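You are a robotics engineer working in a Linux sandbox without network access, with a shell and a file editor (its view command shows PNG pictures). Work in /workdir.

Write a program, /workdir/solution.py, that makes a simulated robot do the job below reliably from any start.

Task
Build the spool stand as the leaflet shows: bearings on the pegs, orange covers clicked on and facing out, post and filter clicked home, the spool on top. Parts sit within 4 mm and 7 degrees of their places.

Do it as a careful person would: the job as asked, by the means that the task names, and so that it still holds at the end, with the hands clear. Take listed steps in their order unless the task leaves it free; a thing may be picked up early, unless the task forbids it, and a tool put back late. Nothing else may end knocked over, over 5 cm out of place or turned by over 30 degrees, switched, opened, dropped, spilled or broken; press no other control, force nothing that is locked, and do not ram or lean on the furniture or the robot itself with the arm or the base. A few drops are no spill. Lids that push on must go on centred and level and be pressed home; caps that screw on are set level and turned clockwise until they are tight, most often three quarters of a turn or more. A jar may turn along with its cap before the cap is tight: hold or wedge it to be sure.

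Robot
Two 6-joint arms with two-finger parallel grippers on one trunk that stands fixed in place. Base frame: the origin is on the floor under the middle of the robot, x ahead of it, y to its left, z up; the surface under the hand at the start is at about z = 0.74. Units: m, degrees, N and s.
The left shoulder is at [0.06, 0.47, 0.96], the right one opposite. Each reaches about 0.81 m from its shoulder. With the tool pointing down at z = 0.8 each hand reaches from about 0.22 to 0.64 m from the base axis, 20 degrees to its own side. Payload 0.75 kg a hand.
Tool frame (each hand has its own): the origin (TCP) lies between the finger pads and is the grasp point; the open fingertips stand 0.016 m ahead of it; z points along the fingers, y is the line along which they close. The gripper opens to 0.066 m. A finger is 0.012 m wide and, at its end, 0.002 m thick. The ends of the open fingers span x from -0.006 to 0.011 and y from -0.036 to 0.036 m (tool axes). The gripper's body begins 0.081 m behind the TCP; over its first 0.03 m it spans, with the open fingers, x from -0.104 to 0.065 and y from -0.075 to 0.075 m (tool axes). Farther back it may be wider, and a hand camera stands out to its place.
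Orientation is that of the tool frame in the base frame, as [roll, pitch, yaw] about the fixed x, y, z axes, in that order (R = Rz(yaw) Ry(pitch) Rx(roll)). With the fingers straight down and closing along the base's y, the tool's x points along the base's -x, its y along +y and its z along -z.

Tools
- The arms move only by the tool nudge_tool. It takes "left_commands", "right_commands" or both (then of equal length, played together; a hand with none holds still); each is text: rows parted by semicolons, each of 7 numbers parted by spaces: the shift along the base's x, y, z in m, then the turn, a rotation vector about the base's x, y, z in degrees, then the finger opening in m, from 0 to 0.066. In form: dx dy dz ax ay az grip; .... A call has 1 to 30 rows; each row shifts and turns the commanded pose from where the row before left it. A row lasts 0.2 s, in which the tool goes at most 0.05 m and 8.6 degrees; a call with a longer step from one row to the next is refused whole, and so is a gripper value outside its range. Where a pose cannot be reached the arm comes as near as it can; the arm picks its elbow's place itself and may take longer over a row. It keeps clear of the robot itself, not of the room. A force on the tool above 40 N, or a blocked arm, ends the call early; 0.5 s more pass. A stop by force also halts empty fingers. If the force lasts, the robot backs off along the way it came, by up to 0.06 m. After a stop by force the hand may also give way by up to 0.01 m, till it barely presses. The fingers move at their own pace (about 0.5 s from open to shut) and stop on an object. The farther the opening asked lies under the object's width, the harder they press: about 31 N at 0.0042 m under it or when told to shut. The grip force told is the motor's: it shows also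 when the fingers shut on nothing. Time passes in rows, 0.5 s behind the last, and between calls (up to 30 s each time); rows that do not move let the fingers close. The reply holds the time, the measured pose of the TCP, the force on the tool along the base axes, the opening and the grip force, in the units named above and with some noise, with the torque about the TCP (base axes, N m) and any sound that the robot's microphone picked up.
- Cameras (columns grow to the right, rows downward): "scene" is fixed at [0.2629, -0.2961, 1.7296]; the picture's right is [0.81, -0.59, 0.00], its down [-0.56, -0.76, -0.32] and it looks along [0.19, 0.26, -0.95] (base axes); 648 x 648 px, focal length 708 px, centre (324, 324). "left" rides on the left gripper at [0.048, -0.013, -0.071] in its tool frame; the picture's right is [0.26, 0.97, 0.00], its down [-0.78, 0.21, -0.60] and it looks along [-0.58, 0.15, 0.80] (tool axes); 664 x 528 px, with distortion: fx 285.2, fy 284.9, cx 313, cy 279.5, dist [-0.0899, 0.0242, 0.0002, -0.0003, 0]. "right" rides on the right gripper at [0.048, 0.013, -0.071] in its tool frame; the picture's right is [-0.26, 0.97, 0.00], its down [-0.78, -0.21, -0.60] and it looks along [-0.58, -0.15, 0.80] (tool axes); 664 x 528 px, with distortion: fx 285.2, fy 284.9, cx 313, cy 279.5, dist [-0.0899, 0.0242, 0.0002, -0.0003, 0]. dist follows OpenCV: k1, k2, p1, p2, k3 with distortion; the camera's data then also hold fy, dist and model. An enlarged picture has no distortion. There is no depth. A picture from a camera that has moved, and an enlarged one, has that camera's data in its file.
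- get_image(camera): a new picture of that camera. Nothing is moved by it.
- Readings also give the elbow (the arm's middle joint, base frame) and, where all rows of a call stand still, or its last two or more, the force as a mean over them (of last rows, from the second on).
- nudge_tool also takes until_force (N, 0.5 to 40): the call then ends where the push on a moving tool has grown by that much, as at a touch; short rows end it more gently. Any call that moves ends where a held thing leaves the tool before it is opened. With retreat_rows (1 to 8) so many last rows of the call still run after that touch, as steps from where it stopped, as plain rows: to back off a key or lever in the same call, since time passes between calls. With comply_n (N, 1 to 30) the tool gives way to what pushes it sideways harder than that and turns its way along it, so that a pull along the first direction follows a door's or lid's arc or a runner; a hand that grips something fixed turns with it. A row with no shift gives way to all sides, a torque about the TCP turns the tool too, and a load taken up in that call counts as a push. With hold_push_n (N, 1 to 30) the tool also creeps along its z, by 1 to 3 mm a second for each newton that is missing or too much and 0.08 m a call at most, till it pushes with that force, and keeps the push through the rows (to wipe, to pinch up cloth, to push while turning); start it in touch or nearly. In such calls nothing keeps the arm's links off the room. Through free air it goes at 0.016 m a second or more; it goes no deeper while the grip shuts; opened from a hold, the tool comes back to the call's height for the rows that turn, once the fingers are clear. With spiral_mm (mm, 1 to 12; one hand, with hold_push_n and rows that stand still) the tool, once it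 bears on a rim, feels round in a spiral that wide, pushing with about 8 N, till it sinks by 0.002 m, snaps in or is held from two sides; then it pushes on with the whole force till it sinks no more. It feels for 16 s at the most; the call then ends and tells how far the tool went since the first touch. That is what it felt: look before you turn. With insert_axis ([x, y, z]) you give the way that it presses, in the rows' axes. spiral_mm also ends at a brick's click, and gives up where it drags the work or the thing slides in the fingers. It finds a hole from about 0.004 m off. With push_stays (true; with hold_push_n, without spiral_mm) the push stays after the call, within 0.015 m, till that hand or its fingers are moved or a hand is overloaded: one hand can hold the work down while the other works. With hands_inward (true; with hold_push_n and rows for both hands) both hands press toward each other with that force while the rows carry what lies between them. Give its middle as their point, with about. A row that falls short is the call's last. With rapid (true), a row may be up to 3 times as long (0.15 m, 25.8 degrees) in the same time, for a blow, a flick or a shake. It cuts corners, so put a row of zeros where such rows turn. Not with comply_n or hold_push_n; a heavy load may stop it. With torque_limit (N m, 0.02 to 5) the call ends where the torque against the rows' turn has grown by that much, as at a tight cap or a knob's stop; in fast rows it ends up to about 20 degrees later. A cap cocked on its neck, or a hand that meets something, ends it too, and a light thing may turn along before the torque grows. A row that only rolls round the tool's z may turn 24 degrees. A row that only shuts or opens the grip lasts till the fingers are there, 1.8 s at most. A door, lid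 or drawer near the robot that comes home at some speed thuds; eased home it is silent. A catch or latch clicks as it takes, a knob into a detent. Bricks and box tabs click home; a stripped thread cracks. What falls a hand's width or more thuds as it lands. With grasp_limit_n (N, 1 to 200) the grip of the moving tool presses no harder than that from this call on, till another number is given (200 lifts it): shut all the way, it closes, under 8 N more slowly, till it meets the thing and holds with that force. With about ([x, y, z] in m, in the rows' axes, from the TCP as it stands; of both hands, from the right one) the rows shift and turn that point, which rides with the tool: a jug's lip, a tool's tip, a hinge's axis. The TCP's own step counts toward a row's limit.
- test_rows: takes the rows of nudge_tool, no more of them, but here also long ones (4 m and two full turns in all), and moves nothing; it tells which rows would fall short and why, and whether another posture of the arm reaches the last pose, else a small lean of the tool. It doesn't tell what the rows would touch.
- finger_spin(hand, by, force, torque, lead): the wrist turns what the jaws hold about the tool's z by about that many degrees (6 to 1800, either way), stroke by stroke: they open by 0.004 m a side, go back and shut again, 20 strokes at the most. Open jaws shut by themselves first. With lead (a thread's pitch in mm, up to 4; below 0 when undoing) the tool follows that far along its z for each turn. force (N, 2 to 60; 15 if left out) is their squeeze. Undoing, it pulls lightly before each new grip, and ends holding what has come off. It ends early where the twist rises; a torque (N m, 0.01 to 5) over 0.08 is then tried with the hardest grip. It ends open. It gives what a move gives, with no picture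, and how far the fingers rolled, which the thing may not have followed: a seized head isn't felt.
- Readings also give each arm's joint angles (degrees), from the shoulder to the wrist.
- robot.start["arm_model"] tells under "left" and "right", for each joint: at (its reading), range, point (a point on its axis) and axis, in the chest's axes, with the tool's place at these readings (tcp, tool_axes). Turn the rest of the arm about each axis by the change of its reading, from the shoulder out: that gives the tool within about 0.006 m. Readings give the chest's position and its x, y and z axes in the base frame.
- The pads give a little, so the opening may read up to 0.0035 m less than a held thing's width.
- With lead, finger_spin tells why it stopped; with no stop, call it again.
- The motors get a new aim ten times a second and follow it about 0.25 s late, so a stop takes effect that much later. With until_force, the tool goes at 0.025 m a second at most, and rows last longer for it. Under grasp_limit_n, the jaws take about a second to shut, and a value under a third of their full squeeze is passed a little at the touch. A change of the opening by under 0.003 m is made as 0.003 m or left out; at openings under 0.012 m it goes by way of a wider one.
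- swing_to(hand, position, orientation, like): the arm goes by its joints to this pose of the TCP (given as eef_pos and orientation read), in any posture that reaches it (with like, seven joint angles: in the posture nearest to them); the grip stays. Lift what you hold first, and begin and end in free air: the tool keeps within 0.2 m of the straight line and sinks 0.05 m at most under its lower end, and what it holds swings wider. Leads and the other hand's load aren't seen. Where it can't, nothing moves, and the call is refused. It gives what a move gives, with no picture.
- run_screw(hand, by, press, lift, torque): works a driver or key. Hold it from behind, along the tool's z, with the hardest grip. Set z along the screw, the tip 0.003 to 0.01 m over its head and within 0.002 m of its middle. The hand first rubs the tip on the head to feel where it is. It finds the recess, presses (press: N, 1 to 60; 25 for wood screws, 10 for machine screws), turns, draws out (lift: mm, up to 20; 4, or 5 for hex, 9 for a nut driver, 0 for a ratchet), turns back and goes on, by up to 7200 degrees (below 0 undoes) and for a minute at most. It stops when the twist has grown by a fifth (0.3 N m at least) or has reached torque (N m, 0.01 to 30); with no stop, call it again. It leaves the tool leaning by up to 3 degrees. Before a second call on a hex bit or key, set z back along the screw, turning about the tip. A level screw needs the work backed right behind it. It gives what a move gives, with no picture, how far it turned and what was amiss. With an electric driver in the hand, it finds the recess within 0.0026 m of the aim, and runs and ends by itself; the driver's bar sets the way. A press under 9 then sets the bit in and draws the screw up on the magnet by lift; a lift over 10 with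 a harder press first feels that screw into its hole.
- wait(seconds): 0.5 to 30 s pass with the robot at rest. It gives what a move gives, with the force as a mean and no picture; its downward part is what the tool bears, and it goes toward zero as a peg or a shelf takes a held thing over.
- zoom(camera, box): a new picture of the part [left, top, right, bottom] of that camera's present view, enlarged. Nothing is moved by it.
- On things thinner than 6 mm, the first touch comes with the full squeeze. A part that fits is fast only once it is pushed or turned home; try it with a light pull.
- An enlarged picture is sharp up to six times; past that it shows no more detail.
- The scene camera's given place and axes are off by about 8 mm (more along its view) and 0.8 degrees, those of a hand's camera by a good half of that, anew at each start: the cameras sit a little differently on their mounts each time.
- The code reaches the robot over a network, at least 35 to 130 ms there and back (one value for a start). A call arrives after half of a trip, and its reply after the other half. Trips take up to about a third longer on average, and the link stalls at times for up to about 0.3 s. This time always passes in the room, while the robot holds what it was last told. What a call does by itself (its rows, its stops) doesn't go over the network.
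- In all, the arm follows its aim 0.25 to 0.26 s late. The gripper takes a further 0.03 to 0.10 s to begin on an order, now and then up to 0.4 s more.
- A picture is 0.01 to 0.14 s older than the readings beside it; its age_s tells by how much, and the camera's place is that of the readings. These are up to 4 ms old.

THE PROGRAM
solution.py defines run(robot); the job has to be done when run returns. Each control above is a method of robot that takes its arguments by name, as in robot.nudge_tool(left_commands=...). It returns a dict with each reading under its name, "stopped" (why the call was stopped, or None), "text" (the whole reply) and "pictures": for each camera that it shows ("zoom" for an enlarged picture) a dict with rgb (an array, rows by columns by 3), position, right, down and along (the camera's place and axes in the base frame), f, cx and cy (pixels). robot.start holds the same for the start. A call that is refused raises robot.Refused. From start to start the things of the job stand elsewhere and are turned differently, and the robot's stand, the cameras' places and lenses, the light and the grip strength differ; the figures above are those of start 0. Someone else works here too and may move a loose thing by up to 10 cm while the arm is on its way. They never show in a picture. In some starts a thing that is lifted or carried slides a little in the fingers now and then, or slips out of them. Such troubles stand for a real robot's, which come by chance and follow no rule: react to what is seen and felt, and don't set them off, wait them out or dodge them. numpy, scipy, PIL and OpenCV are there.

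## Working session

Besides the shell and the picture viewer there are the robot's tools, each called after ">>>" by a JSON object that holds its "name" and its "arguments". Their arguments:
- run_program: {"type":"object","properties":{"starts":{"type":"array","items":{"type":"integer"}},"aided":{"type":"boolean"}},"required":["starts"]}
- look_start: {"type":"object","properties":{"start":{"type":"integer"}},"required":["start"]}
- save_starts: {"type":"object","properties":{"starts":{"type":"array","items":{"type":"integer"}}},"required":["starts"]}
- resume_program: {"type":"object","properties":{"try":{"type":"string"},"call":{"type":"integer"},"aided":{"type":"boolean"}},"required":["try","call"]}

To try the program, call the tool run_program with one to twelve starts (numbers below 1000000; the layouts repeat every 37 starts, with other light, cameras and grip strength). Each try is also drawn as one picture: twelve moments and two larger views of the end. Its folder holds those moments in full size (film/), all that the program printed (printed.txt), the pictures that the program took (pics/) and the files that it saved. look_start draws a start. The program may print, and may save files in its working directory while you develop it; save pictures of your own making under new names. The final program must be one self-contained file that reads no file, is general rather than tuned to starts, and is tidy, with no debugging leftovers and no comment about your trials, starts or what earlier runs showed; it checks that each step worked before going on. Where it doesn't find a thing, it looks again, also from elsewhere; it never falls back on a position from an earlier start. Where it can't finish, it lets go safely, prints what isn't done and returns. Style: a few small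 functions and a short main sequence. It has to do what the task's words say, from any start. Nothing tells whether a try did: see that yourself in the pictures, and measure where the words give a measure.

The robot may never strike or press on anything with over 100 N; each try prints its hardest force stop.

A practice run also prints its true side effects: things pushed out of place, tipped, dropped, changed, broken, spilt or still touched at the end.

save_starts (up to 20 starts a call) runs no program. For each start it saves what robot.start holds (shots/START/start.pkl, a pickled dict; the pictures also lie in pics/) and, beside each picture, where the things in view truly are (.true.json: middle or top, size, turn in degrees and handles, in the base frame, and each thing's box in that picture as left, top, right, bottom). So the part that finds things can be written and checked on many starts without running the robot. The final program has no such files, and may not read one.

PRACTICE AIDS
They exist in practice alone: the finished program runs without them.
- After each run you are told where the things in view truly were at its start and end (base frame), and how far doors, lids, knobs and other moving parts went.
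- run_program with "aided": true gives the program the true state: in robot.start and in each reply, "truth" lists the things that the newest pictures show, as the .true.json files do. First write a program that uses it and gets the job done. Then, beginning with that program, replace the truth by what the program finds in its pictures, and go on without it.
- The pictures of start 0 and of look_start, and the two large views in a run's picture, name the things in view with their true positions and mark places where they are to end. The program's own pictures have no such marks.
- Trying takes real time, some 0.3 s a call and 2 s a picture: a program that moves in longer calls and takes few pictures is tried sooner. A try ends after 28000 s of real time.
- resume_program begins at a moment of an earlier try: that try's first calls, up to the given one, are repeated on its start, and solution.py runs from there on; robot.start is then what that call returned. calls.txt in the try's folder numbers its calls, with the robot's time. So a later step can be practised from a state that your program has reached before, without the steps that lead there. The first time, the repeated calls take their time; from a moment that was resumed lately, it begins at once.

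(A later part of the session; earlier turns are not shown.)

```bash
cd /workdir && cat src/g_plan.py src/h_arm.py src/i_cell.py
```

```text
# ---------------------------------------------------------------- planning

class Trouble(Exception):
    """A step has not worked."""


def hand(T, opening):
    return [Body(fingers(round(opening)), T), Body(PALM, T)]


def backed(T, distance):
    return T @ pose(-distance * Z)


def bottom(bodies):
    return min(apply(body.pose, body.shape.corners)[:, 2].min() for body in bodies)


def room(bodies, obstacles, limit):
    """How far bodies stay from the table and the obstacles, at most the limit."""
    return clearance(bodies, obstacles, min(limit, bottom(bodies) - TABLE))


def hidden(part, eye, others):
    """The share of a part that other bodies hide from an eye."""
    points = apply(part.pose, part.shape.skin[::1 + len(part.shape.skin) // 60])
    return np.any([other.shape.hides(apply(inv(other.pose), eye), apply(inv(other.pose), points)) for other in others], 0).mean()


def crowding(free):
    return 6 * np.exp(-free / 1.5) if free > 1.0 else np.inf


def cheapest(options, extra_cost, count, slack=0.0):
    """The best few of (cost, option), with an extra cost that is only worked out where it can matter."""
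    best = []
    for cost, option in sorted(options, key=lambda o: o[0])[:3000]:
        if cost + slack >= (best[-1][0] if len(best) == count else np.inf):
            break
        cost += extra_cost(option)
        if cost < np.inf:
            best = sorted([*best, (cost, option)], key=lambda o: o[0])[:count]
    return best


def choose(ranked, purpose):
    """The first of some (cost, option)."""
    if not ranked or ranked[0][0] == np.inf:
        raise Trouble(f'there is no way to {purpose}')
    return ranked[0][1]


class Grasp:
    """A pose of the tool in a part's axes and the part's width there; closing may twist the part."""

    def __init__(self, tool, width, twist=0, plain=None):
        self.tool, self.width, self.twist, self.plain = tool, width, twist, tool if plain is None else plain
        self.original = self
        self.opening = 66 if twist else min(66, width + 12)

    def on(self, part):
        T = part.pose @ self.tool
        return turn(self.twist * Z, (T @ PADS)[:3, 3]) @ T

    def twin(self, twin):
        grasp = Grasp(twin @ self.tool, self.width, 0, twin @ self.plain)
        grasp.original = self
        return grasp

    def slipped(self, tool):
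        return Grasp(tool, self.width, 0, self.plain)

    def squared(self):
        """The nearest tool pose at which both pads lie flat on the part."""
        pads, axis = self.tool @ PADS, self.plain[:3, 1]
        z, at = pads[:3, 2], pads[:3, 3]
        return facing(z - axis * (z @ axis), axis, at - axis * ((at - self.plain[:3, 3]) @ axis)) @ inv(PADS)


@functools.cache
def grasps(kind):
    """All (cost, grasp) in which the hand touches a part with its fingertips alone."""
    found = {}
    for (point, axis, width), sign, swing, depth in itertools.product(kind.pinches, (1, -1), range(0, 360, 15), kind.depths):
        tool = pose(point) @ turn(swing * axis) @ facing(np.roll(axis, 1), sign * axis) @ pose([-3.6, 0, depth - 16])
        if clearance(hand(tool, width + 8), [Body(kind, SAME)], 4) > 3.3:
            edge_on = kind is BEARING and max(0, 3 - 6 * abs(unit(apply(tool, EYE))[2]))
            for grasp in map(Grasp(tool, width).twin, kind.twins):
                found[tuple((grasp.tool + 0.0123).round(1).flat)] = 1.5 / (depth + 1) + edge_on, grasp
    return list(found.values())


def posture(side, T):
    """A cost of a tool pose near the table, least with the fingers straight down and the joints at ease."""
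    return (angle(T[:3, 2], -Z) / 45) ** 2 + strain(side, T) if T[2, 2] < -0.45 else np.inf


def access(side, T, opening, obstacles):
    """The cost of bringing a hand to a pose along its fingers."""
    free = min(room(hand(backed(T, distance), opening), obstacles, 6) for distance in (0, 10, 30))
    return crowding(free) + 0.3 * strain(side, backed(T, 50))


def picks(side, part, obstacles):
    """The best (cost, grasp) to pick a part up."""
    options = [(cost + posture(side, grasp.on(part)) + abs(twist) / 5, grasp)
               for cost, plain in grasps(part.shape) if abs((part.pose @ plain.tool)[2, 1]) < 0.3
               for twist in (range(-45, 46, 15) if part.shape in (FRAME, COVER) else [0])
               for grasp in [Grasp(plain.tool, plain.width, twist)]]

    def extra_cost(grasp):
        T = grasp.on(part)
        closing = [Body(fingers(round(width)), T) for width in np.arange(grasp.width, grasp.opening, 8)]
        return (access(side, T, grasp.opening, obstacles) + crowding(clearance(hand(T, grasp.opening), [part], 6))
                + (np.inf if clearance(closing, obstacles, 1) < 0.5 else 0))
    return cheapest(options, extra_cost, 120, 0.5)


def placings(side, holds, seat, obstacles, count):
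    """The best of the (cost, grasp) to put a part into its seat."""
    def extra_cost(grasp):
        start, end = (seat.goal(out) @ grasp.tool for out in (seat.depth + 8, seat.stop))
        return (access(side, end, grasp.width + 6, obstacles) + 0.3 * strain(side, start)
                + crowding(room(hand(start, grasp.width) + hand(end, grasp.width), obstacles, 6)))
    return cheapest([(cost + posture(side, seat.goal() @ grasp.tool), grasp) for cost, grasp in holds], extra_cost, count, 0.3)


def meeting(kind, side, first, second, obstacles):
    """The cost and the part's pose for a hand-over from the arm on this side."""
    sharing = crowding(clearance(hand(first.tool, first.opening), hand(second.tool, second.opening), 9) - 2)
    if sharing == np.inf:
        return np.inf, None
    sharing += 4 * hidden(Body(kind, SAME), apply(backed(second.tool, 25), EYE), hand(first.tool, first.width))
    a, b = first.tool[:3, 2], second.tool[:3, 2]
    own = facing(a + b + 0.01 * first.tool[:3, 0], side * (a - b), (first.tool[:3, 3] + second.tool[:3, 3]) / 2)
    options = []
    for at, pitch, yaw in itertools.product([(400, 30, 890), (380, 0, 960)], range(-60, 61, 30), (-25, 0, 25)):
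        P = pose(at) @ turn(yaw * Z) @ turn(pitch * Y) @ facing(-Z, Y) @ inv(own)
        options.append((strain(side, P @ first.tool) + strain(-side, P @ second.tool) + (pitch / 90) ** 2 + (at[2] - 890) / 100, P))
    best = cheapest(options, lambda P: crowding(room(hand(P @ first.tool, 66) + hand(P @ second.tool, 66), obstacles, 30) - 20), 1)
    return (sharing + best[0][0] / 3, best[0][1]) if best else (np.inf, None)


def hand_over_cost(kind, side, holds, takes, obstacles, later=lambda grasp: 0.0):
    """The cost and the two grasps of the best hand-over between two lists of (cost, grasp)."""
    between = np.degrees(np.arccos(0.99999 * np.inner(*([grasp.tool[:3, 2] for _, grasp in them] for them in (holds, takes)))))
    costs = np.add.outer([cost for cost, _ in holds], [cost for cost, _ in takes]) + 2 + ((between - 130) / 60) ** 2
    options = [(costs[i, j], (holds[i][1], takes[j][1])) for i, j in zip(*np.nonzero(between > 80))]

    def extra_cost(pair):
        cost = meeting(kind, side, *pair, obstacles)[0]
        return cost + later(pair[1].original) if cost < np.inf else cost
    return (cheapest(options, extra_cost, 1, 0.7) or [(np.inf, (None, None))])[0]


def route(holds, seat, obstacles):
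    """From lists of (cost, grasp) for each side: the side and grasp that lead to a seat most easily.

    The third value is the grasp with which the other hand has to take over, or None.
    """
    kind, found = seat.kind, [(np.inf, None)]
    holds = {side: own for side, own in holds.items() if own}
    for side, own in holds.items():
        alike = {grasp.twin(twin): (cost, grasp) for cost, grasp in own for twin in kind.twins}
        for cost, best in placings(side, [(cost, twin) for twin, (cost, _) in alike.items()], seat, obstacles, 1):
            found.append((cost, (side, alike[best][1], None)))
    if min(cost for cost, _ in found) < 5:
        return min(found, key=lambda o: o[0])
    last = {side: [(cost, grasp.twin(twin)) for cost, grasp in placings(side, grasps(kind), seat, obstacles, 10)
                   for twin in kind.twins] for side in (1, -1)}
    for side, own in holds.items():
        if last[-side]:
            cost, pair = hand_over_cost(kind, side, own[:40], last[-side], obstacles)
            found.append((cost, (side, *pair)))
    for side, own in holds.items():
        if last[side] and min(cost for cost, _ in found) > (least := last[side][0][0] + 2.5) + own[0][0] + 4:
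            cost, pair = hand_over_cost(kind, side, own[:5], grasps(kind), obstacles, functools.cache(
                lambda grasp: hand_over_cost(kind, -side, [(0, grasp)], last[side], obstacles)[0] - least))
            found.append((cost + least, (side, *pair)))
    return min(found, key=lambda o: o[0])


class Seat:
    """Where a kind of part belongs on another; it goes in against that one's z axis.

    Measured from home, the part first touches at depth, is surely in at bite, and is let go at stop.
    play is how far it may shift and turn in there.
    """

    def __init__(self, kind, on, at, depth=0, bite=0, stop=0, play=(0.2, 0.2, 2, 1, 1, 1)):
        self.kind, self.on, self.at = kind, on, at
        self.depth, self.bite, self.stop, self.play = depth, bite, stop, play
        self.part, self.done = None, False

    def goal(self, out=0.0):
        return self.on.part.pose @ pose(out * Z) @ self.at

    def miss(self, part):
        """How far a part stands out of this seat, and how far it is off to the side where it has to go in."""
        off = gap(self.at, inv(self.on.part.pose) @ part.pose)
        reach = {FRAME: 25, COVER: 40, POST: 8, FILTER: 6, SPOOL: 45}.get(self.kind, 0)
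        return off[2], norm([*off[:2], reach * np.radians(off[5])])


def leaflet_steps(base):
    frames = [Seat(FRAME, base, facing(s * X, Z, (9.75 * s, 0, 49.5)), 18, 3, 0, (0.7, 0.7, 1, 2.5, 0.7, 1)) for s in (1, -1)]
    rollers = [seat for frame in frames for seat in [
        *(Seat(BEARING, frame, pose((x, 0, 10.5)), 13.5, 12.4, 10) for x in (-40, 40)), Seat(COVER, frame, pose(15.45 * Z), 5, 2.6, 1)]]
    post = Seat(POST, base, pose((0, -96.3, 15.4)), 14, 11)
    return [*frames, *rollers, post, Seat(FILTER, post, pose(58 * Z), 10.5, 7.5), Seat(SPOOL, base, facing(X, Z, (0, 0, 119.9)), 4, 2, 0, [2] * 6)]


# -------------------------------------------------------------------- arms

# How far each joint's aim has to lead it before it moves, and how far a move of it then scatters.
PLAY = np.array([0.15, 0.8, 0.4, 0.16, 0.18, 0.12])
SCATTER = np.array([0.1, 0.13, 0.2, 0.13, 0.2, 0.2])
# Degrees that each joint gives per N m.
SOFTNESS = np.array([1.3, 0.22, 0.25, 0.6, 0.45, 1.0])
DETOURS = [(0, 0), (0, 40), (0, 90), (0, 160), (120, 40), (0, 240)]


class Arm:
    """One arm with its gripper and camera. Poses and joint angles are the true ones, as far as known."""

    def __init__(self, cell, name, side):
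        self.cell, self.name, self.side = cell, name, side
        self.offsets = self.usual_offsets = np.zeros(6)
        self.held = self.grasp = self.table_colour = None
        self.opening, self.doubt = 66, 1.0
        self.read(cell.robot.start)
        self.aim = self.reading - sag(side, self.q)
        self.lens = {key: value for key, value in cell.robot.start['pictures'][name].items() if key != 'rgb'}
        self.mount = inv(self.pose) @ facing(self.lens['along'], self.lens['down'], 1000 * self.lens['position'])

    def read(self, reply):
        axes = Rotation.from_euler('xyz', reply[self.name + '_orientation'], degrees=True).as_matrix()
        self.reading = backward(self.side, pose(1000 * np.array(reply[self.name + '_eef_pos']), axes))
        self.width, self.force = 1000 * reply[self.name + '_width'], np.array(reply[self.name + '_ft_force'])
        if self.held:
            self.held.pose = self.pose @ inv(self.grasp.tool)

    @property
    def q(self):
        return self.reading + self.offsets

    @property
    def pose(self):
        return forward(self.side, self.q)

    @property
    def other(self):
        return next(arm for arm in self.cell.arms if arm is not self)

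    def correct(self, seen):
        """Take over the tool's pose as it was seen; that holds till the arm travels on."""
        self.offsets, self.doubt = backward(self.side, seen) - self.reading, 0.25
        if self.held:
            self.grasp = self.grasp.slipped(inv(self.held.pose) @ self.pose)

    def bodies(self, q=None):
        """Hand, forearm and what is held, now or at other joint angles."""
        chain = links(self.side, self.q if q is None else q)
        load = [Body(self.held.shape, chain[-1] @ inv(self.grasp.tool))] if self.held else []
        return [*hand(chain[-1], self.width), Body(WRIST, chain[3]), *load]

    def send(self, aims, rest=1):
        """Lead the motors' aim through these joint angles; gives the last reply."""
        rows = []
        for aim in aims:
            for q in np.linspace(self.aim, aim, int(abs(aim - self.aim).max() / 4) + 2)[1:]:
                step = gap(forward(self.side, self.aim), forward(self.side, q))
                parts = int(max(norm(step[:3]) / 45, norm(step[3:]) / 8)) + 1
                rows += [step / parts] * parts
                self.aim = q
        rows = [' '.join(f'{v:.6f}' for v in (*row[:3] / 1000, *row[3:], self.opening / 1000)) for row in rows + [np.zeros(6)] * rest]
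        for k in range(0, len(rows), 30):
            reply = self.cell.robot.nudge_tool(**{self.name + '_commands': ';'.join(rows[k:k + 30])})
            for arm in self.cell.arms:
                arm.read(reply)
            self.cell.snaps += any(sound in reply['text'] for sound in ('snap', 'click'))
            if reply['stopped']:
                self.aim = self.reading - sag(self.side, self.q)
                raise Trouble(f'the {self.name} arm was stopped: {reply["stopped"]}')
        if self.held and abs(self.width + 1 - self.grasp.width) > 4:
            raise Trouble(f'the {self.held.shape.name} has slipped in the {self.name} hand')
        return reply

    def follow(self, stops, learn=1.0):
        """Go through these joint angles, leading each joint by its play, and learn from the miss."""
        aims, q = [], self.q
        for stop in stops:
            lead = PLAY * np.sign(np.round(stop - q, 2))
            aims += [q + lead, stop + lead]
            q = stop
        reply = self.send([aim - self.offsets - sag(self.side, aim) for aim in aims])
        self.aim = self.aim + learn * (lead != 0) * np.clip(self.q - q, -3, 3)
        return reply

    def slide(self, goal, learn=0.6):
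        """Take the tool to a pose on a straight line."""
        start, step = self.pose, gap(self.pose, goal)
        n = int(max(norm(step[:3]) / 30, norm(step[3:]) / 10)) + 1
        return self.follow([backward(self.side, moved(start, step * (k + 1) / n)) for k in range(n)], learn)

    def settle(self, goal, tolerance, tries=8, spot=SAME, weights=np.diag([1, 1, 1, 0.6, 0.6, 0.6]), learn=0.4):
        """Bring a spot that rides with the tool close to a pose, each time with as few joints as will do."""
        for _ in range(tries):
            miss = weights @ gap(self.pose @ spot, goal)
            if norm(miss) < tolerance:
                return True
            J = weights @ np.array([gap(self.pose @ spot, forward(self.side, self.q + 0.01 * e) @ spot) for e in np.eye(6)]).T / 0.01
            options = []
            for used in itertools.product((0, 1), repeat=6):
                step = np.linalg.solve((J * used).T @ (J * used) + 0.05 * np.eye(6), (J * used).T @ miss)
                options.append((norm(miss - J @ step) ** 2 + norm(J * used * SCATTER) ** 2, step))
            self.follow([self.q + min(options[1:], key=lambda o: o[0])[1]], learn)
        return norm(weights @ gap(self.pose @ spot, goal)) < tolerance

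    def bear_down(self, goal, spot, force):
        """Keep the tool at a pose and lead each joint so that a spot that rides with it presses straight down."""
        q = backward(self.side, goal)
        heights = np.array([(forward(self.side, q + step) @ spot)[2, 3] for step in np.eye(7, 6)])
        torques = force * np.degrees(heights[6] - heights[:6]) / 1000
        self.send([q - self.offsets - sag(self.side, q) + SOFTNESS * torques + PLAY * np.clip(torques, -1, 1)])

    def travel(self, goal):
        """Take the tool to a pose through free air, over what is in the way."""
        obstacles = self.cell.obstacles(self.held) + self.other.bodies()
        ends = self.q, backward(self.side, goal)
        at_ends = min(free - 0.3 * abs(free) - 1 for q in ends for free in [room(self.bodies(q), obstacles, 40)])
        for margin, detours in itertools.product((25, 12), sorted(itertools.product(DETOURS, repeat=2), key=np.sum)):
            between = [np.clip(backward(self.side, pose([0, -self.side * aside, up]) @ T), *LIMITS.T)
                       for (aside, up), T in zip(detours, (self.pose, goal)) if up]
            stops = [ends[0], *between, ends[1]]
            path = np.vstack([np.linspace(a, b, int(norm((b - a) * [1, 1, 1, 0.4, 0.4, 0.25]) / 1.5) + 2) for a, b in zip(stops, stops[1:])])
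            if all(room(self.bodies(q), obstacles, 30) >= min(margin, at_ends) for q in np.r_[path[3::7], path]):
                self.offsets, self.doubt = self.usual_offsets, 1.0
                return self.follow(stops[1:])
        raise Trouble(f'the {self.name} arm has no free way')

    def grip(self, opening):
        self.opening = opening
        return self.send([], rest=3)

    def picture(self, points=None):
        """An undistorted picture, enlarged on some points."""
        frame = [0, 0, 664, 528]
        if points is not None:
            local = apply(inv(self.pose @ self.mount), points)
            rays = np.clip(local[:, :2] / np.maximum(local[:, 2:], 10), -1.3, 1.3)
            r2 = (rays ** 2).sum(1, keepdims=True)
            pixels = self.lens['f'] * rays * (1 + self.lens['dist'][0] * r2 + self.lens['dist'][1] * r2 ** 2)
            middle = np.clip((pixels.min(0) + pixels.max(0)) / 2 + [self.lens['cx'], self.lens['cy']], 40, [624, 488])
            half = np.maximum(np.ptp(pixels, axis=0) / 2 + 4, 55)
            frame = np.clip(np.r_[middle - half, middle + half], 0, frame[2:] * 2).astype(int).tolist()
        return self.cell.robot.zoom(camera=self.name, box=frame)['pictures']['zoom']

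    def learn_camera(self, pictures):
        """Learn the camera's tint from the table, and its true place from the open fingers."""
        self.table_colour = np.median(np.vstack([picture['rgb'][20:200].reshape(-1, 3) for picture in pictures[:2]]), 0)
        views = [View(picture, self.table_colour, self.mount, inv(self.mount), fingers(66)) for picture in pictures]
        own = Body(fingers(round(self.width)), SAME)
        own.pose = pose(align(views[0], [own], 14)[1])
        fit(views, [own], [Group([own], SAME, [6, 6, 6, 0.4, 0.4, 0.4])], 6)
        self.mount = inv(own.pose) @ self.mount

    def view(self, picture, reading):
        at = forward(self.side, reading + self.offsets) @ self.mount
        view = View(picture, self.table_colour, at, self.mount, fingers(round(self.width)))
        view.arm, view.reading = self, reading
        return view

    def look(self, points=None):
        return self.view(self.picture(points), self.reading)


# -------------------------------------------------------------------- cell

STOCK = {BASE: 1, SPOOL: 1, LEAFLET: 1, RACK: 1, FRAME: 2, COVER: 2, FILTER: 1, BEARING: 4, POST: 1}
CARRIERS = {SPOOL: CHOCK, HELD_POST: HOLDER}
POSTS = [(330, 130, 1020), (420, 110, 980, 30), (400, 320, 1060, 30), (310, 340, 1000)]
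FAR_POSTS = [(280, 200, 960, -10), (380, 0, 1000, 10), (520, 220, 1000, 20), (450, 520, 1020, 20)]
SLIPS = [[0, 0, shift, 0, swing, 0] for shift, swing in [(0, 0), (0, -8), (0, 8), (0, -16), (0, 16), (-4, 0), (4, 0)]]


def looking_down(side, x, y, z, pitch=3):
    return pose([x, -side * y, z]) @ turn(-pitch * Y) @ facing(-Z, Y)


def around(body, margin):
    return apply(body.pose, box(*zip(body.shape.low - margin, body.shape.high + margin)))


class Cell:
    """The robot and what it knows of the things on the table."""

    def __init__(self, robot):
        self.robot = robot
        self.arms = [Arm(self, 'left', -1), Arm(self, 'right', 1)]
        self.things, self.fixed, self.snaps = [], [STAND], 0
        self.base = Seat(BASE, None, SAME)
        self.seats = leaflet_steps(self.base)

    def arm(self, side):
        return self.arms[side > 0]

    def obstacles(self, *apart_from):
        return [body for body in self.things + self.fixed if body not in apart_from]

    def stand(self):
        """The base and all that is on it."""
        return [seat.part for seat in [self.base, *self.seats] if seat.part]

    def park(self, arm):
        spot = looking_down(arm.side, 290, 400, 1040)
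        if norm(gap(arm.pose, spot)) > 15:
            arm.opening = arm.opening if arm.held else 66
            arm.travel(spot)

    def look_round(self, arm, posts):
        """Views of the table from one hand; the first ones also show its camera's tint and true place."""
        shots = []
        for post in posts:
            arm.travel(looking_down(arm.side, *post))
            shots.append((arm.picture(), arm.reading))
        if arm.table_colour is None:
            arm.learn_camera([picture for picture, _ in shots])
        self.park(arm)
        return [arm.view(picture, reading) for picture, reading in shots]

    def survey(self, farther=False):
        """Look over the whole table and bring the list of things up to date."""
        for arm in self.arms:
            self.park(arm)
        views = [view for arm in self.arms for view in self.look_round(arm, POSTS + FAR_POSTS * farther)]
        calibrate(self.arms, views, 0.1 if self.things else 1)
        if self.base.part:
            self.follow_stand(views)
        if any(arm.held for arm in self.arms):
            return
        for body in self.loose(*STOCK):
            if body.shape is not LEAFLET and confirm(views, body, self.obstacles(body)) < body.shape.sure:
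                self.things.remove(body)
        for usual, kind in itertools.product((True, False), STOCK):
            if self.missing(kind) and (usual or kind.pinches):
                self.search(views, kind, usual)
        self.base.part = self.base.part or next(iter(self.loose(BASE)), None)
        if self.fixed == [STAND] and self.loose(COVER) and self.loose(FRAME):
            leftmost = max(body.middle[1] for body in self.things if body.shape is not LEAFLET)
            self.fixed.append(Body(NEIGHBOUR, pose((leftmost + 110) * Y)))

    def follow_stand(self, views):
        """Find the base again, and see whether the last part put on it is still there."""
        base, *parts = self.stand()
        before = base.pose
        if confirm(views, base, self.obstacles(base)) < BASE.sure:
            base.pose = next((body.pose for share, body in find(views, BASE, BASE.rests, self.fixed) if share > BASE.sure), before)
        shift_all(parts, base.pose @ inv(before))

    def missing(self, kind):
        return STOCK[kind] - sum(body.shape is kind for body in self.things)

    def search(self, views, kind, usual):
        """Note things of a kind that lie in the usual way, or else in any way on the table or on the base."""
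        count, kind = self.missing(kind), HELD_POST if usual and kind is POST else kind
        rests = kind.rests[:1] if usual else [pose(height * Z) @ rest for rest in kind.rests for height in (0, 15)]
        for share, body in find(views, kind, rests, [body for body in self.obstacles() if body.shape is not CARRIERS.get(kind)])[:count]:
            if share > kind.sure:
                self.note(body, usual)

    def note(self, body, usual):
        if usual and body.shape in CARRIERS:
            carrier = CARRIERS[body.shape]
            at = body.pose if carrier is HOLDER else facing(Z, body.pose[:3, 2], [*body.pose[:2, 3], TABLE])
            self.things = [thing for thing in self.things if thing.shape is not carrier] + [Body(carrier, at)]
        self.things.append(Body(POST, body.pose @ pose(5.5 * Z)) if body.shape is HELD_POST else body)

    def loose(self, *kinds):
        taken = self.stand() + [arm.held for arm in self.arms]
        return [body for body in self.things if body.shape in kinds and body not in taken]

    def observe(self, eyes, groups, points, reach):
        """Look at some points with one or both hands, and correct the groups, the hands and what they hold."""
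        views = [arm.look(points) for arm in eyes]
        tips = [Body(view.fingers, arm.pose) for arm, view in zip(eyes, views)]
        loads = [arm.held for arm in eyes if arm.held]
        bodies = [*dict.fromkeys(body for group in groups for body in group.members), *loads]
        others = self.obstacles(*bodies) + tips + [Body(PALM, arm.pose) for arm in self.arms]
        for arm, view, tip in zip(eyes, views, tips):
            if arm.held:
                arm.held.pose = arm.pose @ inv(arm.grasp.squared())
                groups = [*groups, Group([arm.held], arm.pose @ PADS, [2, 0.3, 2, 0.7, 6, 0.7])]
                best_fit(view, arm.held, groups[-1], SLIPS, 4, others)
        for arm, view, tip in zip(eyes, views, tips):
            own = [body for body in (view, tip, arm.held) if body]
            groups = [*groups, Group(own, arm.pose, arm.doubt * np.array([5, 5, 5, 2, 2, 2]))]
            for width in (reach, 8) if reach > 16 else [reach]:
                groups[-1].shift(-align(view, [body for body in bodies if body not in own], width, bodies + others)[1])
        edges = fit(views, bodies + tips * (reach < 5), groups, min(reach, 5), others)
        for arm, tip in zip(eyes, tips):
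            arm.correct(tip.pose)
        return edges
```

```bash
cd /workdir && cat lg.sh; cat dev/dbg2.py; W=220 ./lg.sh 035_start7 60 145 all
```

```text
#!/bin/bash
# lg.sh RUN[_startS] [from] [to] [all]: condensed log
f=$(ls -d /workdir/runs/$1*|head -1)/log.txt
if [ -n "$4" ]; then pat="joints allow\|stops so\|   T "; else pat="joints allow\|stops so\|settle\|  fit\|slide\|travel\|  hold\|   T \|  find"; fi
grep -v "$pat" $f | awk -v a=${2:-0} -v b=${3:-99999} '($1+0>=a && $1+0<=b) || $1+0==0' | sed 's/  */ /g' | cut -c1-${W:-170}

# ---- development harness
import pickle, io, time, base64, traceback, sys
cv2.setNumThreads(1); np.set_printoptions(suppress=True, precision=1, linewidth=220)
LOG = open('log.txt', 'w'); T0 = time.process_time(); NPIC = [0]; G = globals(); LAST = {}
def log(*a): print('%4d %5.0f' % (LAST.get('n', 0), time.process_time() - T0), *a, file=LOG, flush=True)
class Proxy:
    def __init__(s, r): s.r = r; s.start = r.start; s.Refused = r.Refused
    def __getattr__(s, k):
        def f(**kw):
            rep = getattr(s.r, k)(**kw); LAST['n'] = LAST.get('n', 0) + 1
            if k == 'zoom': LAST['zoom'] = LAST.get('zoom', 0) + 1
            if 'truth' in rep and k in ('zoom', 'get_image'): LAST['truth'] = rep['truth']
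            if k not in ('zoom', 'get_image'):
                for l in rep['text'].split('\n'):
                    if 'joints allow' not in l and not l.startswith(('t:', 'stops so', 'left_', 'right_', 'chest', 'left joints', 'right joints', 'left joint', 'right joint')) and l.strip(): log('   >', l[:200])
            return rep
        return f
def overlay(view, edges):
    im = np.ascontiguousarray((np.clip(view.rgb * .62, 0, 1) ** .7 * 255).astype(np.uint8))
    for e in edges:
        if e.view is not view or not e.count: continue
        world, off, w, _ = e.match(0.3)
        for u, k in zip(view.project(world)[0], w):
            cv2.circle(im, tuple(int(round(a * 16)) for a in np.clip(u, -999, 9999)), 14, (255, 0, 255) if k > .4 else (0, 0, 255), -1, cv2.LINE_AA, 4)
    return im
def show(edges, groups, what):
    NPIC[0] += 1; name = 'f%03d' % NPIC[0]; views = list(dict.fromkeys(e.view for e in edges))[:2]
    if views:
        ims = [overlay(v, edges) for v in views]; h = max(i.shape[0] for i in ims)
        cv2.imwrite(name + '.jpg', np.hstack([np.pad(i, ((0, h - len(i)), (0, 0), (0, 0))) for i in ims])[..., ::-1], [1, 88])
    log('  fit', name, what, ' '.join('%s %.2f' % (getattr(b.shape, 'name', 'fing')[:3], support(edges, b)) for b in dict.fromkeys(e.body for e in edges)),
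        *['%s%s' % ('+'.join(getattr(m, 'arm', None) and m.arm.name[0].upper() or getattr(m.shape, 'name', 'f')[:3] for m in g.members[:1]), str(g.total).replace('  ', ' ')) for g in groups if abs(g.total).max() > .8])
_fit = fit
def fit(views, bodies, groups, reach, others=()):
    edges = _fit(views, bodies, groups, reach, others); caller = sys._getframe(1).f_code.co_name
    if caller in ('observe', 'learn_camera'): show(edges, groups, '')
    return edges
_observe = Cell.observe
def observe(cell, *a):
    if not LAST.get('replay'): dump((cell, a), 'obs_%03d_%d_%d.pkl' % (NPIC[0] + 1, LAST.get('zoom', 0), LAST['n']))
    r = _observe(cell, *a)
    if 'truth' in LAST: pickle.dump((LAST['truth'], [(e.side, e.reading, e.offsets, e.usual_offsets) for e in a[0]], cell.base.part.pose), open('true_%03d.pkl' % NPIC[0], 'wb'))
    return r
Cell.observe = observe
MOVES = open('moves.txt', 'w'); _send = Arm.send
def send(s, aims, *a, **k):
    before = s.reading; r = _send(s, aims, *a, **k)
    print(s.side, int(bool(s.held) and s.held.shape is SPOOL), *np.r_[before, s.aim, s.reading, s.force].round(3), file=MOVES, flush=True); return r
Arm.send = send
def wrap(owner, name, after=None):
    f = getattr(owner, name) if owner else G[name]
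    def g(*a, **k):
        r = f(*a, **k)
        after(r, *a)
        return r
    setattr(owner, name, g) if owner else G.__setitem__(name, g)
wrap(Arm, 'travel', lambda r, s, goal: log(' travel', s.name, goal[:3, 3], 'miss', gap(goal, s.pose), 'q', s.q.round()))
wrap(Arm, 'slide', lambda r, s, goal, *a: log(' slide', s.name, goal[:3, 3], 'miss', gap(goal, s.pose), 'F', s.force))
wrap(Arm, 'settle', lambda r, s, goal, tol, tries=8, spot=SAME, *a: log(' settle', s.name, r, 'miss', gap(goal, s.pose @ spot), 'F', s.force))
wrap(Arm, 'grip', lambda r, s, o: log(' grip', s.name, o, '%.1f' % s.width, 'F', s.force))
def gdesc(g): return 'None' if g is None else 'at %s z %s y %s w %.0f tw %s' % (g.tool[:3, 3], g.tool[:3, 2], g.tool[:3, 1], g.width, g.twist)
wrap(None, 'route', lambda r, h, seat, *a: log('route', seat.kind.name, '%.1f' % r[0], *([r[1][0], gdesc(r[1][1]), '=>', gdesc(r[1][2])] if r[1] else [])))
wrap(None, 'check_hold', lambda r, arm: log('  hold', arm.name, gdesc(arm.grasp)))
wrap(None, 'calibrate', lambda r, arms, v, d: log('offsets', *[a.offsets for a in arms]))
wrap(None, 'gauge', lambda r, arm, seat, part, reach: log('MISS', gap(seat.at, inv(seat.on.part.pose) @ part.pose), 'tilt %.0f %.0f' % (angle(part.pose[:3, 2], Z), angle(seat.on.part.pose[:3, 2], Z))))
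def idx(seat): return CELL[0].seats.index(seat)
CELL = []
wrap(None, 'fetch', lambda r, cell, seat: save(cell, 'held%d' % idx(seat)))
wrap(None, 'start_in', lambda r, arm, seat: save(arm.cell, 'in%d' % idx(seat)))
wrap(None, 'mount', lambda r, cell, seat: (log('DONE', idx(seat), seat.kind.name), save(cell, 'done%d' % idx(seat))))
def after_survey(r, cell, *a):
    log('SURVEY', *['%s%s' % (b.shape.name[:4], b.middle.round()) for b in cell.things if b not in cell.stand()[1:]]); save(cell, 'survey')
wrap(Cell, 'survey', after_survey)
wrap(None, 'find', lambda r, views, kind, rests, known: log('  find', kind.name, len(rests), *['%.2f%s' % (s, b.middle.round()) for s, b in r[:6]]))
wrap(None, 'set_down', lambda r, arm: log('SET DOWN', arm.name))
_calibrate = calibrate
def calibrate(arms, views, doubt):
    if not LAST.get('replay'): dump((arms[0].cell, [(v.arm.side, v.reading) for v in views]), 'sur_%d_%d.pkl' % (LAST['zoom'] - len(views), LAST['n']))
    return _calibrate(arms, views, doubt)
MAXT = [99]
def _init(s, m):
    Exception.__init__(s, m); log('TROUBLE', m, '<', sys._getframe(1).f_code.co_name, '<', sys._getframe(2).f_code.co_name); tru(); MAXT[0] -= 1
    if MAXT[0] == 0: save(CELL[0], 'stop'); snap(CELL[0], None); raise RuntimeError('dev stop')
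Trouble.__init__ = _init
_Cell = Cell.__init__
def _cell(s, robot):
    if STATE: s.__dict__.update(load(robot).__dict__); [setattr(a, 'cell', s) for a in s.arms]
    else: _Cell(s, robot)
    CELL.append(s)
Cell.__init__ = _cell
experiment = run
def tru(names=None):
    for t in LAST.get('truth', []):
        if names is None or any(n in t['name'] for n in names): log('   T', t['name'], np.array(t['centre']) * 1e3, t.get('yaw'), t.get('tilt'), t.get('foot_top_z'))
class Pk(pickle.Pickler):
    def persistent_id(s, o):
        if isinstance(o, Proxy): return 'ROBOT'
        if isinstance(o, (Shape, type)) or o is STAND: return next((k for k, v in G.items() if v is o), None)
def dump(what, name):
    b = io.BytesIO(); Pk(b).dump(what); open(name, 'wb').write(b.getvalue())
def save(cell, tag): dump(cell, 'state_%s_%d.pkl' % (tag, LAST['n']))
def undump(robot, data):
    class Up(pickle.Unpickler):
        def persistent_load(s, k): return robot if k == 'ROBOT' else G[k]
    return Up(io.BytesIO(data)).load()
def load(robot):
    cell = undump(robot, base64.b64decode(STATE)); LAST['n'] = STATE_N
    if isinstance(cell, tuple): cell = cell[0]
    cell.__dict__.setdefault('snaps', 0)
    for a in cell.arms:
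        if not hasattr(a, 'doubt'): a.doubt, a.usual_offsets, a.aim = 1., a.offsets, a.aim - a.sag - sag(a.side, a.q)
    for a, b in zip(cell.seats, leaflet_steps(cell.base)): a.__dict__.update({k: v for k, v in b.__dict__.items() if k not in ('on', 'part', 'done')}, done=a.__dict__.get('done', bool(a.part)))
    return cell
def run(robot):
    robot = Proxy(robot)
    try: experiment(robot)
    except Exception as e: log('dev stop' if 'dev stop' in str(e) else traceback.format_exc()); print(repr(e))
def snap(cell, points, names=None):
    ims = [overlay(a.look(points), []) for a in cell.arms]; tru(names); h = max(i.shape[0] for i in ims)
    NPIC[0] += 1; log('  snap f%03d' % NPIC[0])
    cv2.imwrite('f%03d.jpg' % NPIC[0], np.hstack([np.pad(i, ((0, h - len(i)), (0, 0), (0, 0))) for i in ims])[..., ::-1], [1, 88])
wrap(Arm, 'bear_down', lambda r, s, goal, spot, force: log(' bear', force, 'miss', gap(goal, s.pose), 'F', s.force))
 60 50 travel right [ 450. -520. 1020.] miss [-2.6 3.4 0.5 0.4 -0.2 0.3] q [ -9. -6. 107. 4. 59. -10.]
 62 50 travel right [ 290. -400. 1040.] miss [ 1. 1.3 -1.2 -0.3 0.2 0.3] q [ 18. -24. 118. -1. 84. 18.]
 62 76 offsets [-0.2 -0.5 -0.5 2.3 -0.8 3.4] [-0.6 -0.2 -0.2 -0.6 1.9 -1.7]
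 62 82 find filter 1 0.58[ 549. -500. 751.]
 62 82 SURVEY base[ 348. -267. 758.] choc[ 429. -478. 750.] spoo[ 428. -479. 817.] leaf[ 773. -270. 872.] rack[478. -47. 746.] fram[411. 132. 751.] fram[394. -47. 750.] cove[ 511. -285. 744.] cove[283. -61. 745.] bear[47
 62 88 route frame 5.6 -1 at [ 0. -27.6 20.5] z [ 0. -0. -1.] y [1. 0. 0.] w 50 tw 0 => at [3.6 5. 7.6] z [-0. -1. 0.] y [ 0. 0. -1.] w 15 tw 0
 63 88 travel left [401.6 116.9 810.8] miss [-1.1 -0.4 -3.1 0. 0.1 0.2] q [ 46. 38. 82. -0. 60. -74.]
 64 88 fit f003 fra 0.87 fra[-1. -2.2 0. 0.1 -0. -0.2] L[ 1.7 -0.2 3.2 -0. -1.2 -0. ]
 65 88 slide left [400.6 114.7 782.8] miss [ 1.2 1.4 0.7 -0. -0.4 -0.1] F [-7.1 7.9 3.1]
 68 88 settle left True miss [ 0.2 0.2 0.7 -0.5 0.3 0.1] F [ 1.4 -2.1 -1.5]
 69 88 fit f004 fra 0.72
 70 88 slide left [400.9 114.8 760.8] miss [ 1.4 1.4 2.3 -0.2 0.2 0.2] F [-8.2 10. 4. ]
 72 88 settle left True miss [ 0.1 0.3 -0.5 -0.4 0.3 -0.2] F [-5.1 6.2 2.9]
 73 88 fit f005 fra 0.72
 73 88 settle left True miss [-0.3 -0.2 -0.7 -0.3 0.2 -0.1] F [-5.1 6.2 2.9]
 74 88 grip left 0 48.7 F [-5.5 6. 3.9]
 75 88 slide left [400.9 115.2 780.1] miss [ 0.4 -0.7 -1.7 0.3 0.2 -0. ] F [ 1.3 -1.6 -7.7]
 76 88 slide left [401.3 114.4 813.4] miss [-1.4 1. 0.2 0. -0.1 -0.2] F [ 0.5 0.3 -7.3]
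 77 88 fit f006 fra 0.74
 77 88 hold left at [ -0.1 -27.9 19.8] z [-0. -0. -1.] y [ 1. -0. -0.] w 50 tw 0
 77 88 route frame 3.9 -1 at [ -0.1 -27.9 19.8] z [-0. -0. -1.] y [ 1. -0. -0.] w 50 tw 0 => at [3.6 5. 7.6] z [-0. -1. 0.] y [ 0. 0. -1.] w 15 tw 0
 79 88 travel left [408.4 43.7 882.7] miss [ 0.3 0.6 0.1 -0.2 -0.2 -0.1] q [36. 39. 77. 50. 64. 78.]
 81 88 travel right [376.6 -15. 932.8] miss [0.6 1. 3.8 0.2 0.2 0.2] q [ 52. 19. 100. 30. 19. -128.]
 83 89 fit f007 fra 0.94 R[-1.2 0.9 -1.6 -1.3 0.6 0.2] L[-1.6 -1.2 -0.9 0.3 -1.2 -0.8]
 84 89 slide right [387.7 3.4 912. ] miss [ 0.5 -1.5 1.6 -0.1 -0.3 0. ] F [-5.9 -7.3 2.4]
 85 89 settle right True miss [ 0.4 0.1 0.2 0.4 -0.1 -0.1] F [-1.3 -2.5 3.9]
 87 89 fit f008 fra 0.74 R[ 1.6 0.7 0. -1.3 0.1 -0.3] L[-0. 1.6 -0.7 -0.3 -1.2 0.2]
 88 89 slide right [392.5 18.6 896.4] miss [-1. 0.8 0.5 0.1 -0.1 0.1] F [-5.6 -7. 3.5]
 89 89 settle right True miss [-0.3 -0.7 -0.7 -0.5 -0.1 -0.1] F [-2.6 -1.2 -1.1]
 91 90 fit f009 fra 0.68 fin 0.80 fin 0.55 R[ 1.8 1.2 0.4 0.7 -0.2 -0.1] L[ 0.4 1.8 -1.2 -0.1 0.9 0.4]
 92 90 slide right [391. 20.3 898.1] miss [ 0.8 1.6 0.1 0.3 -0. 0.1] F [-5.8 -7.6 2.4]
 95 90 settle right False miss [ 0.6 0.5 0.9 -0.2 -0.3 0.3] F [ 1.1 1. -2.8]
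 96 90 grip right 0 14.5 F [-4.2 -3.4 -0.4]
 97 90 grip left 62 61.8 F [-7.3 5.1 1. ]
 98 90 slide left [420.9 75.4 916.5] miss [-1.1 -0.1 -2. 0.2 0.2 0.3] F [ 0.6 -0.3 -7.3]
 99 90 travel left [ 290. 400. 1040.] miss [-0.2 -2.9 -1.1 -0.1 0. 0. ] q [ 18. -24. 118. -1. 83. 18.]
 100 90 fit f010 fra 0.47 fra[ 2.3 -0.6 0.4 1.9 1. 2.1]
 100 90 hold right at [5.8 5.5 7.3] z [ 0. -1. -0.] y [-0. 0. -1.] w 15 tw 0
 100 90 route frame 0.6 1 at [5.8 5.5 7.3] z [ 0. -1. -0.] y [-0. 0. -1.] w 15 tw 0 => None
 101 90 travel right [ 361.6 -236.6 865.8] miss [-1.2 -2.8 -2. -0.1 0.2 -0.5] q [ 37. 15. 109. 2. 57. -63.]
 102 90 fit f011 bas 0.96 fra 0.73 fra[-0.1 0.2 0.7 -2.6 -1.7 -0.1] R[ 0. -0.3 0.9 -0.5 0.1 0. ]
 104 90 travel left [354.6 71.7 962.7] miss [ 1.1 1.1 3.1 0.1 -0.4 -0.1] q [ 37. 27. 124. 136. 78. 18.]
 105 91 slide right [ 360.7 -236.4 819.5] miss [-0.6 0.5 -3.3 -0. 0.4 0. ] F [0.9 0.6 4.2]
 106 91 fit f012 bas 0.08 L[ 7.3 -3.7 -1.9 -0.3 -0.5 -0.4]
 106 91 TROUBLE the base is not where it was < sight_stand < offer
 107 91 grip left 66 65.8 F [2. 0.6 3.8]
 108 91 grip left 66 65.8 F [2.2 0.4 3.4]
 109 91 slide left [352. 120.4 966.7] miss [ 0.8 0.1 2.8 -0.1 -0.3 0.1] F [ 7.3 -5.4 -10.3]
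 110 91 grip right 0 14.2 F [ 1.4 -0.2 4.5]
 111 91 slide right [ 360.1 -236. 856.1] miss [ 0.6 0.3 -0.3 0. -0.3 -0. ] F [ 1.9 0.8 -2.5]
 112 91 fit f013 fra 0.76 fra[-0. 0.3 -0.1 -2.3 0.1 -0.1]
 112 91 hold right at [6.1 6.1 7.3] z [-0. -1. 0.] y [ 0. -0. -1.] w 15 tw 0
 114 91 travel left [ 290. 400. 1040.] miss [-3.9 1.1 -2.5 0.1 -0.1 0.8] q [ 18. -25. 119. -1. 83. 19.]
 115 91 travel right [ 290. -400. 1040.] miss [-0.5 2.7 -1.1 0.1 0.4 0.3] q [ 18. -24. 118. -1. 84. 18.]
 116 91 travel left [ 330. 130. 1020.] miss [ 0.3 -2.2 -2.9 0.4 0.1 -0.4] q [53. 14. 80. -3. 85. 53.]
 118 91 travel left [420. 110. 980.] miss [ 1.8 0.8 3.7 -0.4 -0.3 -0. ] q [ 54. 18. 85. -28. 60. 64.]
 120 91 travel left [ 400. 320. 1060.] miss [ 0.7 -0.7 -0.2 -0.3 -0.3 -0.1] q [ 32. -14. 111. -18. 58. 38.]
 122 91 travel left [ 310. 340. 1000.] miss [-2.5 1.7 -2.2 0.1 0.5 -0. ] q [ 28. -15. 118. -1. 75. 29.]
 124 91 travel left [ 290. 400. 1040.] miss [ 1.2 0.7 -0.5 0.1 -0.1 0. ] q [ 18. -24. 118. -1. 83. 18.]
 125 91 travel right [ 330. -130. 1020.] miss [ 0.6 -0.1 -2.4 -0.4 -0.2 0.1] q [53. 14. 80. -3. 84. 53.]
 127 91 travel right [ 420. -110. 980.] miss [ 1.2 -3.1 4.3 0.3 -0.2 -0.1] q [ 54. 18. 85. -28. 60. 64.]
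 129 92 travel right [ 400. -320. 1060.] miss [ 0.4 0.9 -0.3 0.2 0.2 -0.1] q [ 32. -14. 110. -18. 59. 38.]
 131 92 travel right [ 310. -340. 1000.] miss [-2.4 -0.3 0.1 -0. -0.1 0.3] q [ 29. -16. 118. -2. 75. 29.]
 133 92 travel right [ 290. -400. 1040.] miss [ 1.8 1.6 -2. 0.3 -0.1 0.1] q [ 18. -24. 118. -1. 83. 18.]
 133 101 offsets [-0.2 -0.5 -0.5 2.2 -0.8 3.3] [-0.6 -0.2 -0.2 -0.7 1.8 -1.7]
 133 101 SURVEY base[ 350. -266. 758.] choc[ 429. -478. 750.] spoo[ 428. -479. 817.] leaf[ 773. -270. 872.] rack[478. -47. 746.] fram[ 287. -401. 1021.] fram[394. -47. 750.] cove[ 511. -285. 744.] cove[283. -61. 745.] be
 133 101 route frame 0.5 1 at [6.1 6.1 7.3] z [-0. -1. 0.] y [ 0. -0. -1.] w 15 tw 0 => None
 134 102 travel right [ 362.8 -235.4 866.3] miss [-0.3 -1. 1.8 -0.2 0. -0.2] q [ 39. 14. 111. -2. 54. -57.]
 135 102 fit f014 bas 0.95 fra 0.70 bas[-1.4 -0.6 0. 0. -0. 0.1] fra[-0.1 0.2 0.1 -1.5 -0.1 -0. ] R[-0.3 -0.5 1.3 -0.5 0. 0. ]
 137 102 travel left [355.3 72. 962.6] miss [ 1.4 -0.7 3.8 0.1 -0.4 -0.1] q [ 37. 27. 124. 136. 77. 18.]
 138 102 slide right [ 361.7 -236.1 819.4] miss [-1. 1.8 -1.4 0.4 -0.2 0.5] F [-0.3 1. 4.1]
 139 102 fit f015 bas 0.12 L[10.1 1.3 -4.8 0.5 -0.5 0. ]
 139 102 TROUBLE the base is not where it was < sight_stand < offer
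 140 102 grip left 66 65.8 F [ 2.7 -0.7 3.3]
 141 102 grip left 66 65.8 F [ 2.1 -0.9 3.9]
 142 102 slide left [346.7 121.2 969.6] miss [ 1. -0.5 0. -0.2 0.1 0.1] F [ 7. -5.7 -9.2]
 143 102 grip right 0 14.2 F [1.3 0.8 4. ]
 144 102 slide right [ 360.6 -234.4 858. ] miss [ 0.9 -0.7 1.6 0.2 0. -0.3] F [ 1.2 0.8 -8.2]
 145 103 fit f016 fra 0.71 fra[ 0. 0.2 -0.1 -1.3 0. -0. ]
 145 103 hold right at [6.1 6.1 7.6] z [-0. -1. 0.] y [-0. -0. -1.] w 15 tw 0
```

```bash
cd /workdir && cat sh.py; python3 sh.py 035_start7 500 11 12 15
```

```text
import sys,glob,cv2,numpy as np
d='v' if sys.argv[1]=='v' else sorted(glob.glob('runs/%s*'%sys.argv[1]))[0]; ims=[cv2.imread('%s/f%03d.jpg'%(d,int(k))) for k in sys.argv[3:]]; H=int(sys.argv[2])
ims=[cv2.resize(i,None,fx=H/len(i),fy=H/len(i),interpolation=cv2.INTER_AREA) for i in ims]
rows=[[]]
for i,k in zip(ims,sys.argv[3:]):
    cv2.putText(i,k,(4,16),0,.55,(0,255,255),2)
    if rows[-1] and sum(a.shape[1] for a in rows[-1])+i.shape[1]>1500: rows.append([])
    rows[-1].append(i[:H] if len(i)>=H else np.pad(i,((0,H-len(i)),(0,0),(0,0))))
rows=[np.hstack(r) for r in rows]; W=max(r.shape[1] for r in rows)
cv2.imwrite('v/a.png',np.vstack([np.pad(r,((0,0),(0,W-r.shape[1]),(0,0))) for r in rows]))
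```

View /workdir/v/a.png

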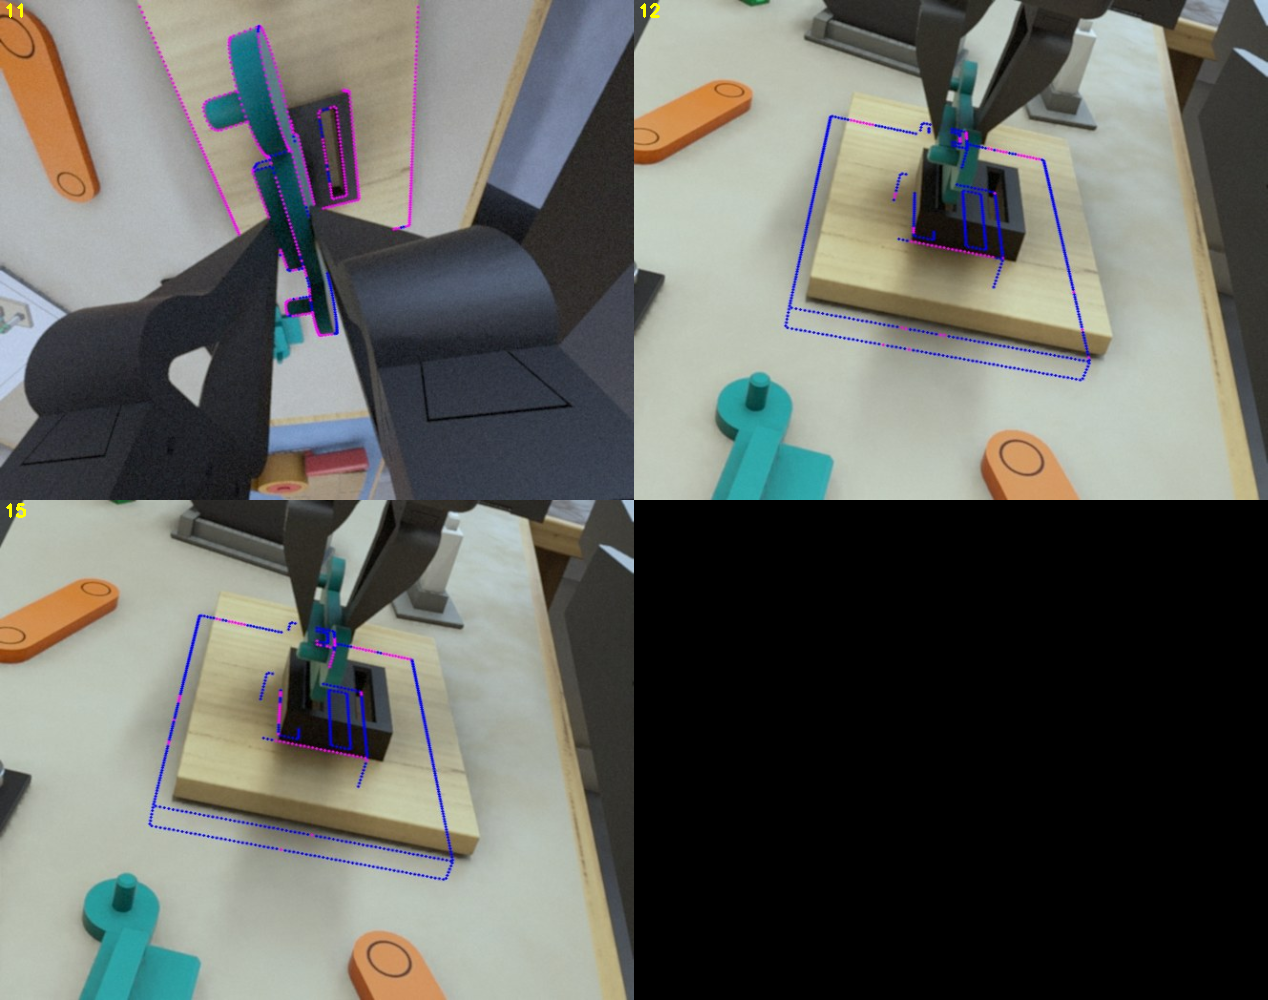

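```bash
cd /workdir && cat v/replay.py; cat v/st.py; ls runs/035_start7 | head -30; ls runs/035_start7/pics | head -5
```

```text
import sys,os,glob,json
os.chdir('/workdir/v'); d=sorted(glob.glob('/workdir/runs/%s*'%sys.argv[1]))[0]
for f in sorted(glob.glob('/workdir/src/*.py'))+['/workdir/dev/dbg2.py']: exec(open(f).read())
LOG=sys.stdout; LAST['replay']=1
import re
LAST['n']=0; m=re.search(r'STATE_N=(\d+)',open(d+'/solution.py').read()); OFF=int(bool(m) and open(d+'/calls.txt').read().split('\n')[int(m[1])-1].endswith('zoom'))
class Fake:
    def __init__(s,k): s.k=k+OFF; s.files=sorted(glob.glob(d+'/pics/*_zoom.json'),key=lambda f:int(os.path.basename(f).split('_')[0]))
    def zoom(s,**kw):
        f=s.files[s.k]; s.k+=1; p=json.load(open(f)); p['rgb']=cv2.imread(f[:-4]+'png')[...,::-1]; return {'pictures':{'zoom':p}}
def state(n):
    f=glob.glob(d+'/obs_%03d_*'%n)[0]; NPIC[0]=n-1
    return undump(Fake(int(os.path.basename(f).split('_')[2])),open(f,'rb').read())
if __name__=='__main__':
  for n in map(int,sys.argv[2:]):
    cell,a=state(n); cell.observe(*a)
    for arm in cell.arms:
        if arm.held:
            log('hold',gdesc(arm.grasp)); seat=next(s for s in cell.seats if not s.part); log('MISS',gap(seat.at, inv(seat.on.part.pose) @ arm.held.pose))
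# exec this to get load_state(path)
import sys,os,glob,json,pickle
os.chdir('/workdir/v')
for f in sorted(glob.glob('/workdir/src/*.py'))+['/workdir/dev/dbg2.py']: exec(open(f).read())
LOG=sys.stdout; LAST['replay']=1; LAST['n']=0
def save(*a): pass
def load_state(p):
    c=undump(None,open(glob.glob('/workdir/runs/'+p)[0],'rb').read()); return c[0] if isinstance(c,tuple) else c
calls.txt
f001.jpg
f002.jpg
f003.jpg
f004.jpg
f005.jpg
f006.jpg
f007.jpg
f008.jpg
f009.jpg
f010.jpg
f011.jpg
f012.jpg
f013.jpg
f014.jpg
f015.jpg
f016.jpg
f017.jpg
f018.jpg
f019.jpg
f020.jpg
f021.jpg
f022.jpg
f023.jpg
f024.jpg
f025.jpg
f026.jpg
f027.jpg
f028.jpg
f029.jpg
000_left.json
000_left.png
000_right.json
000_right.png
000_scene.json
```

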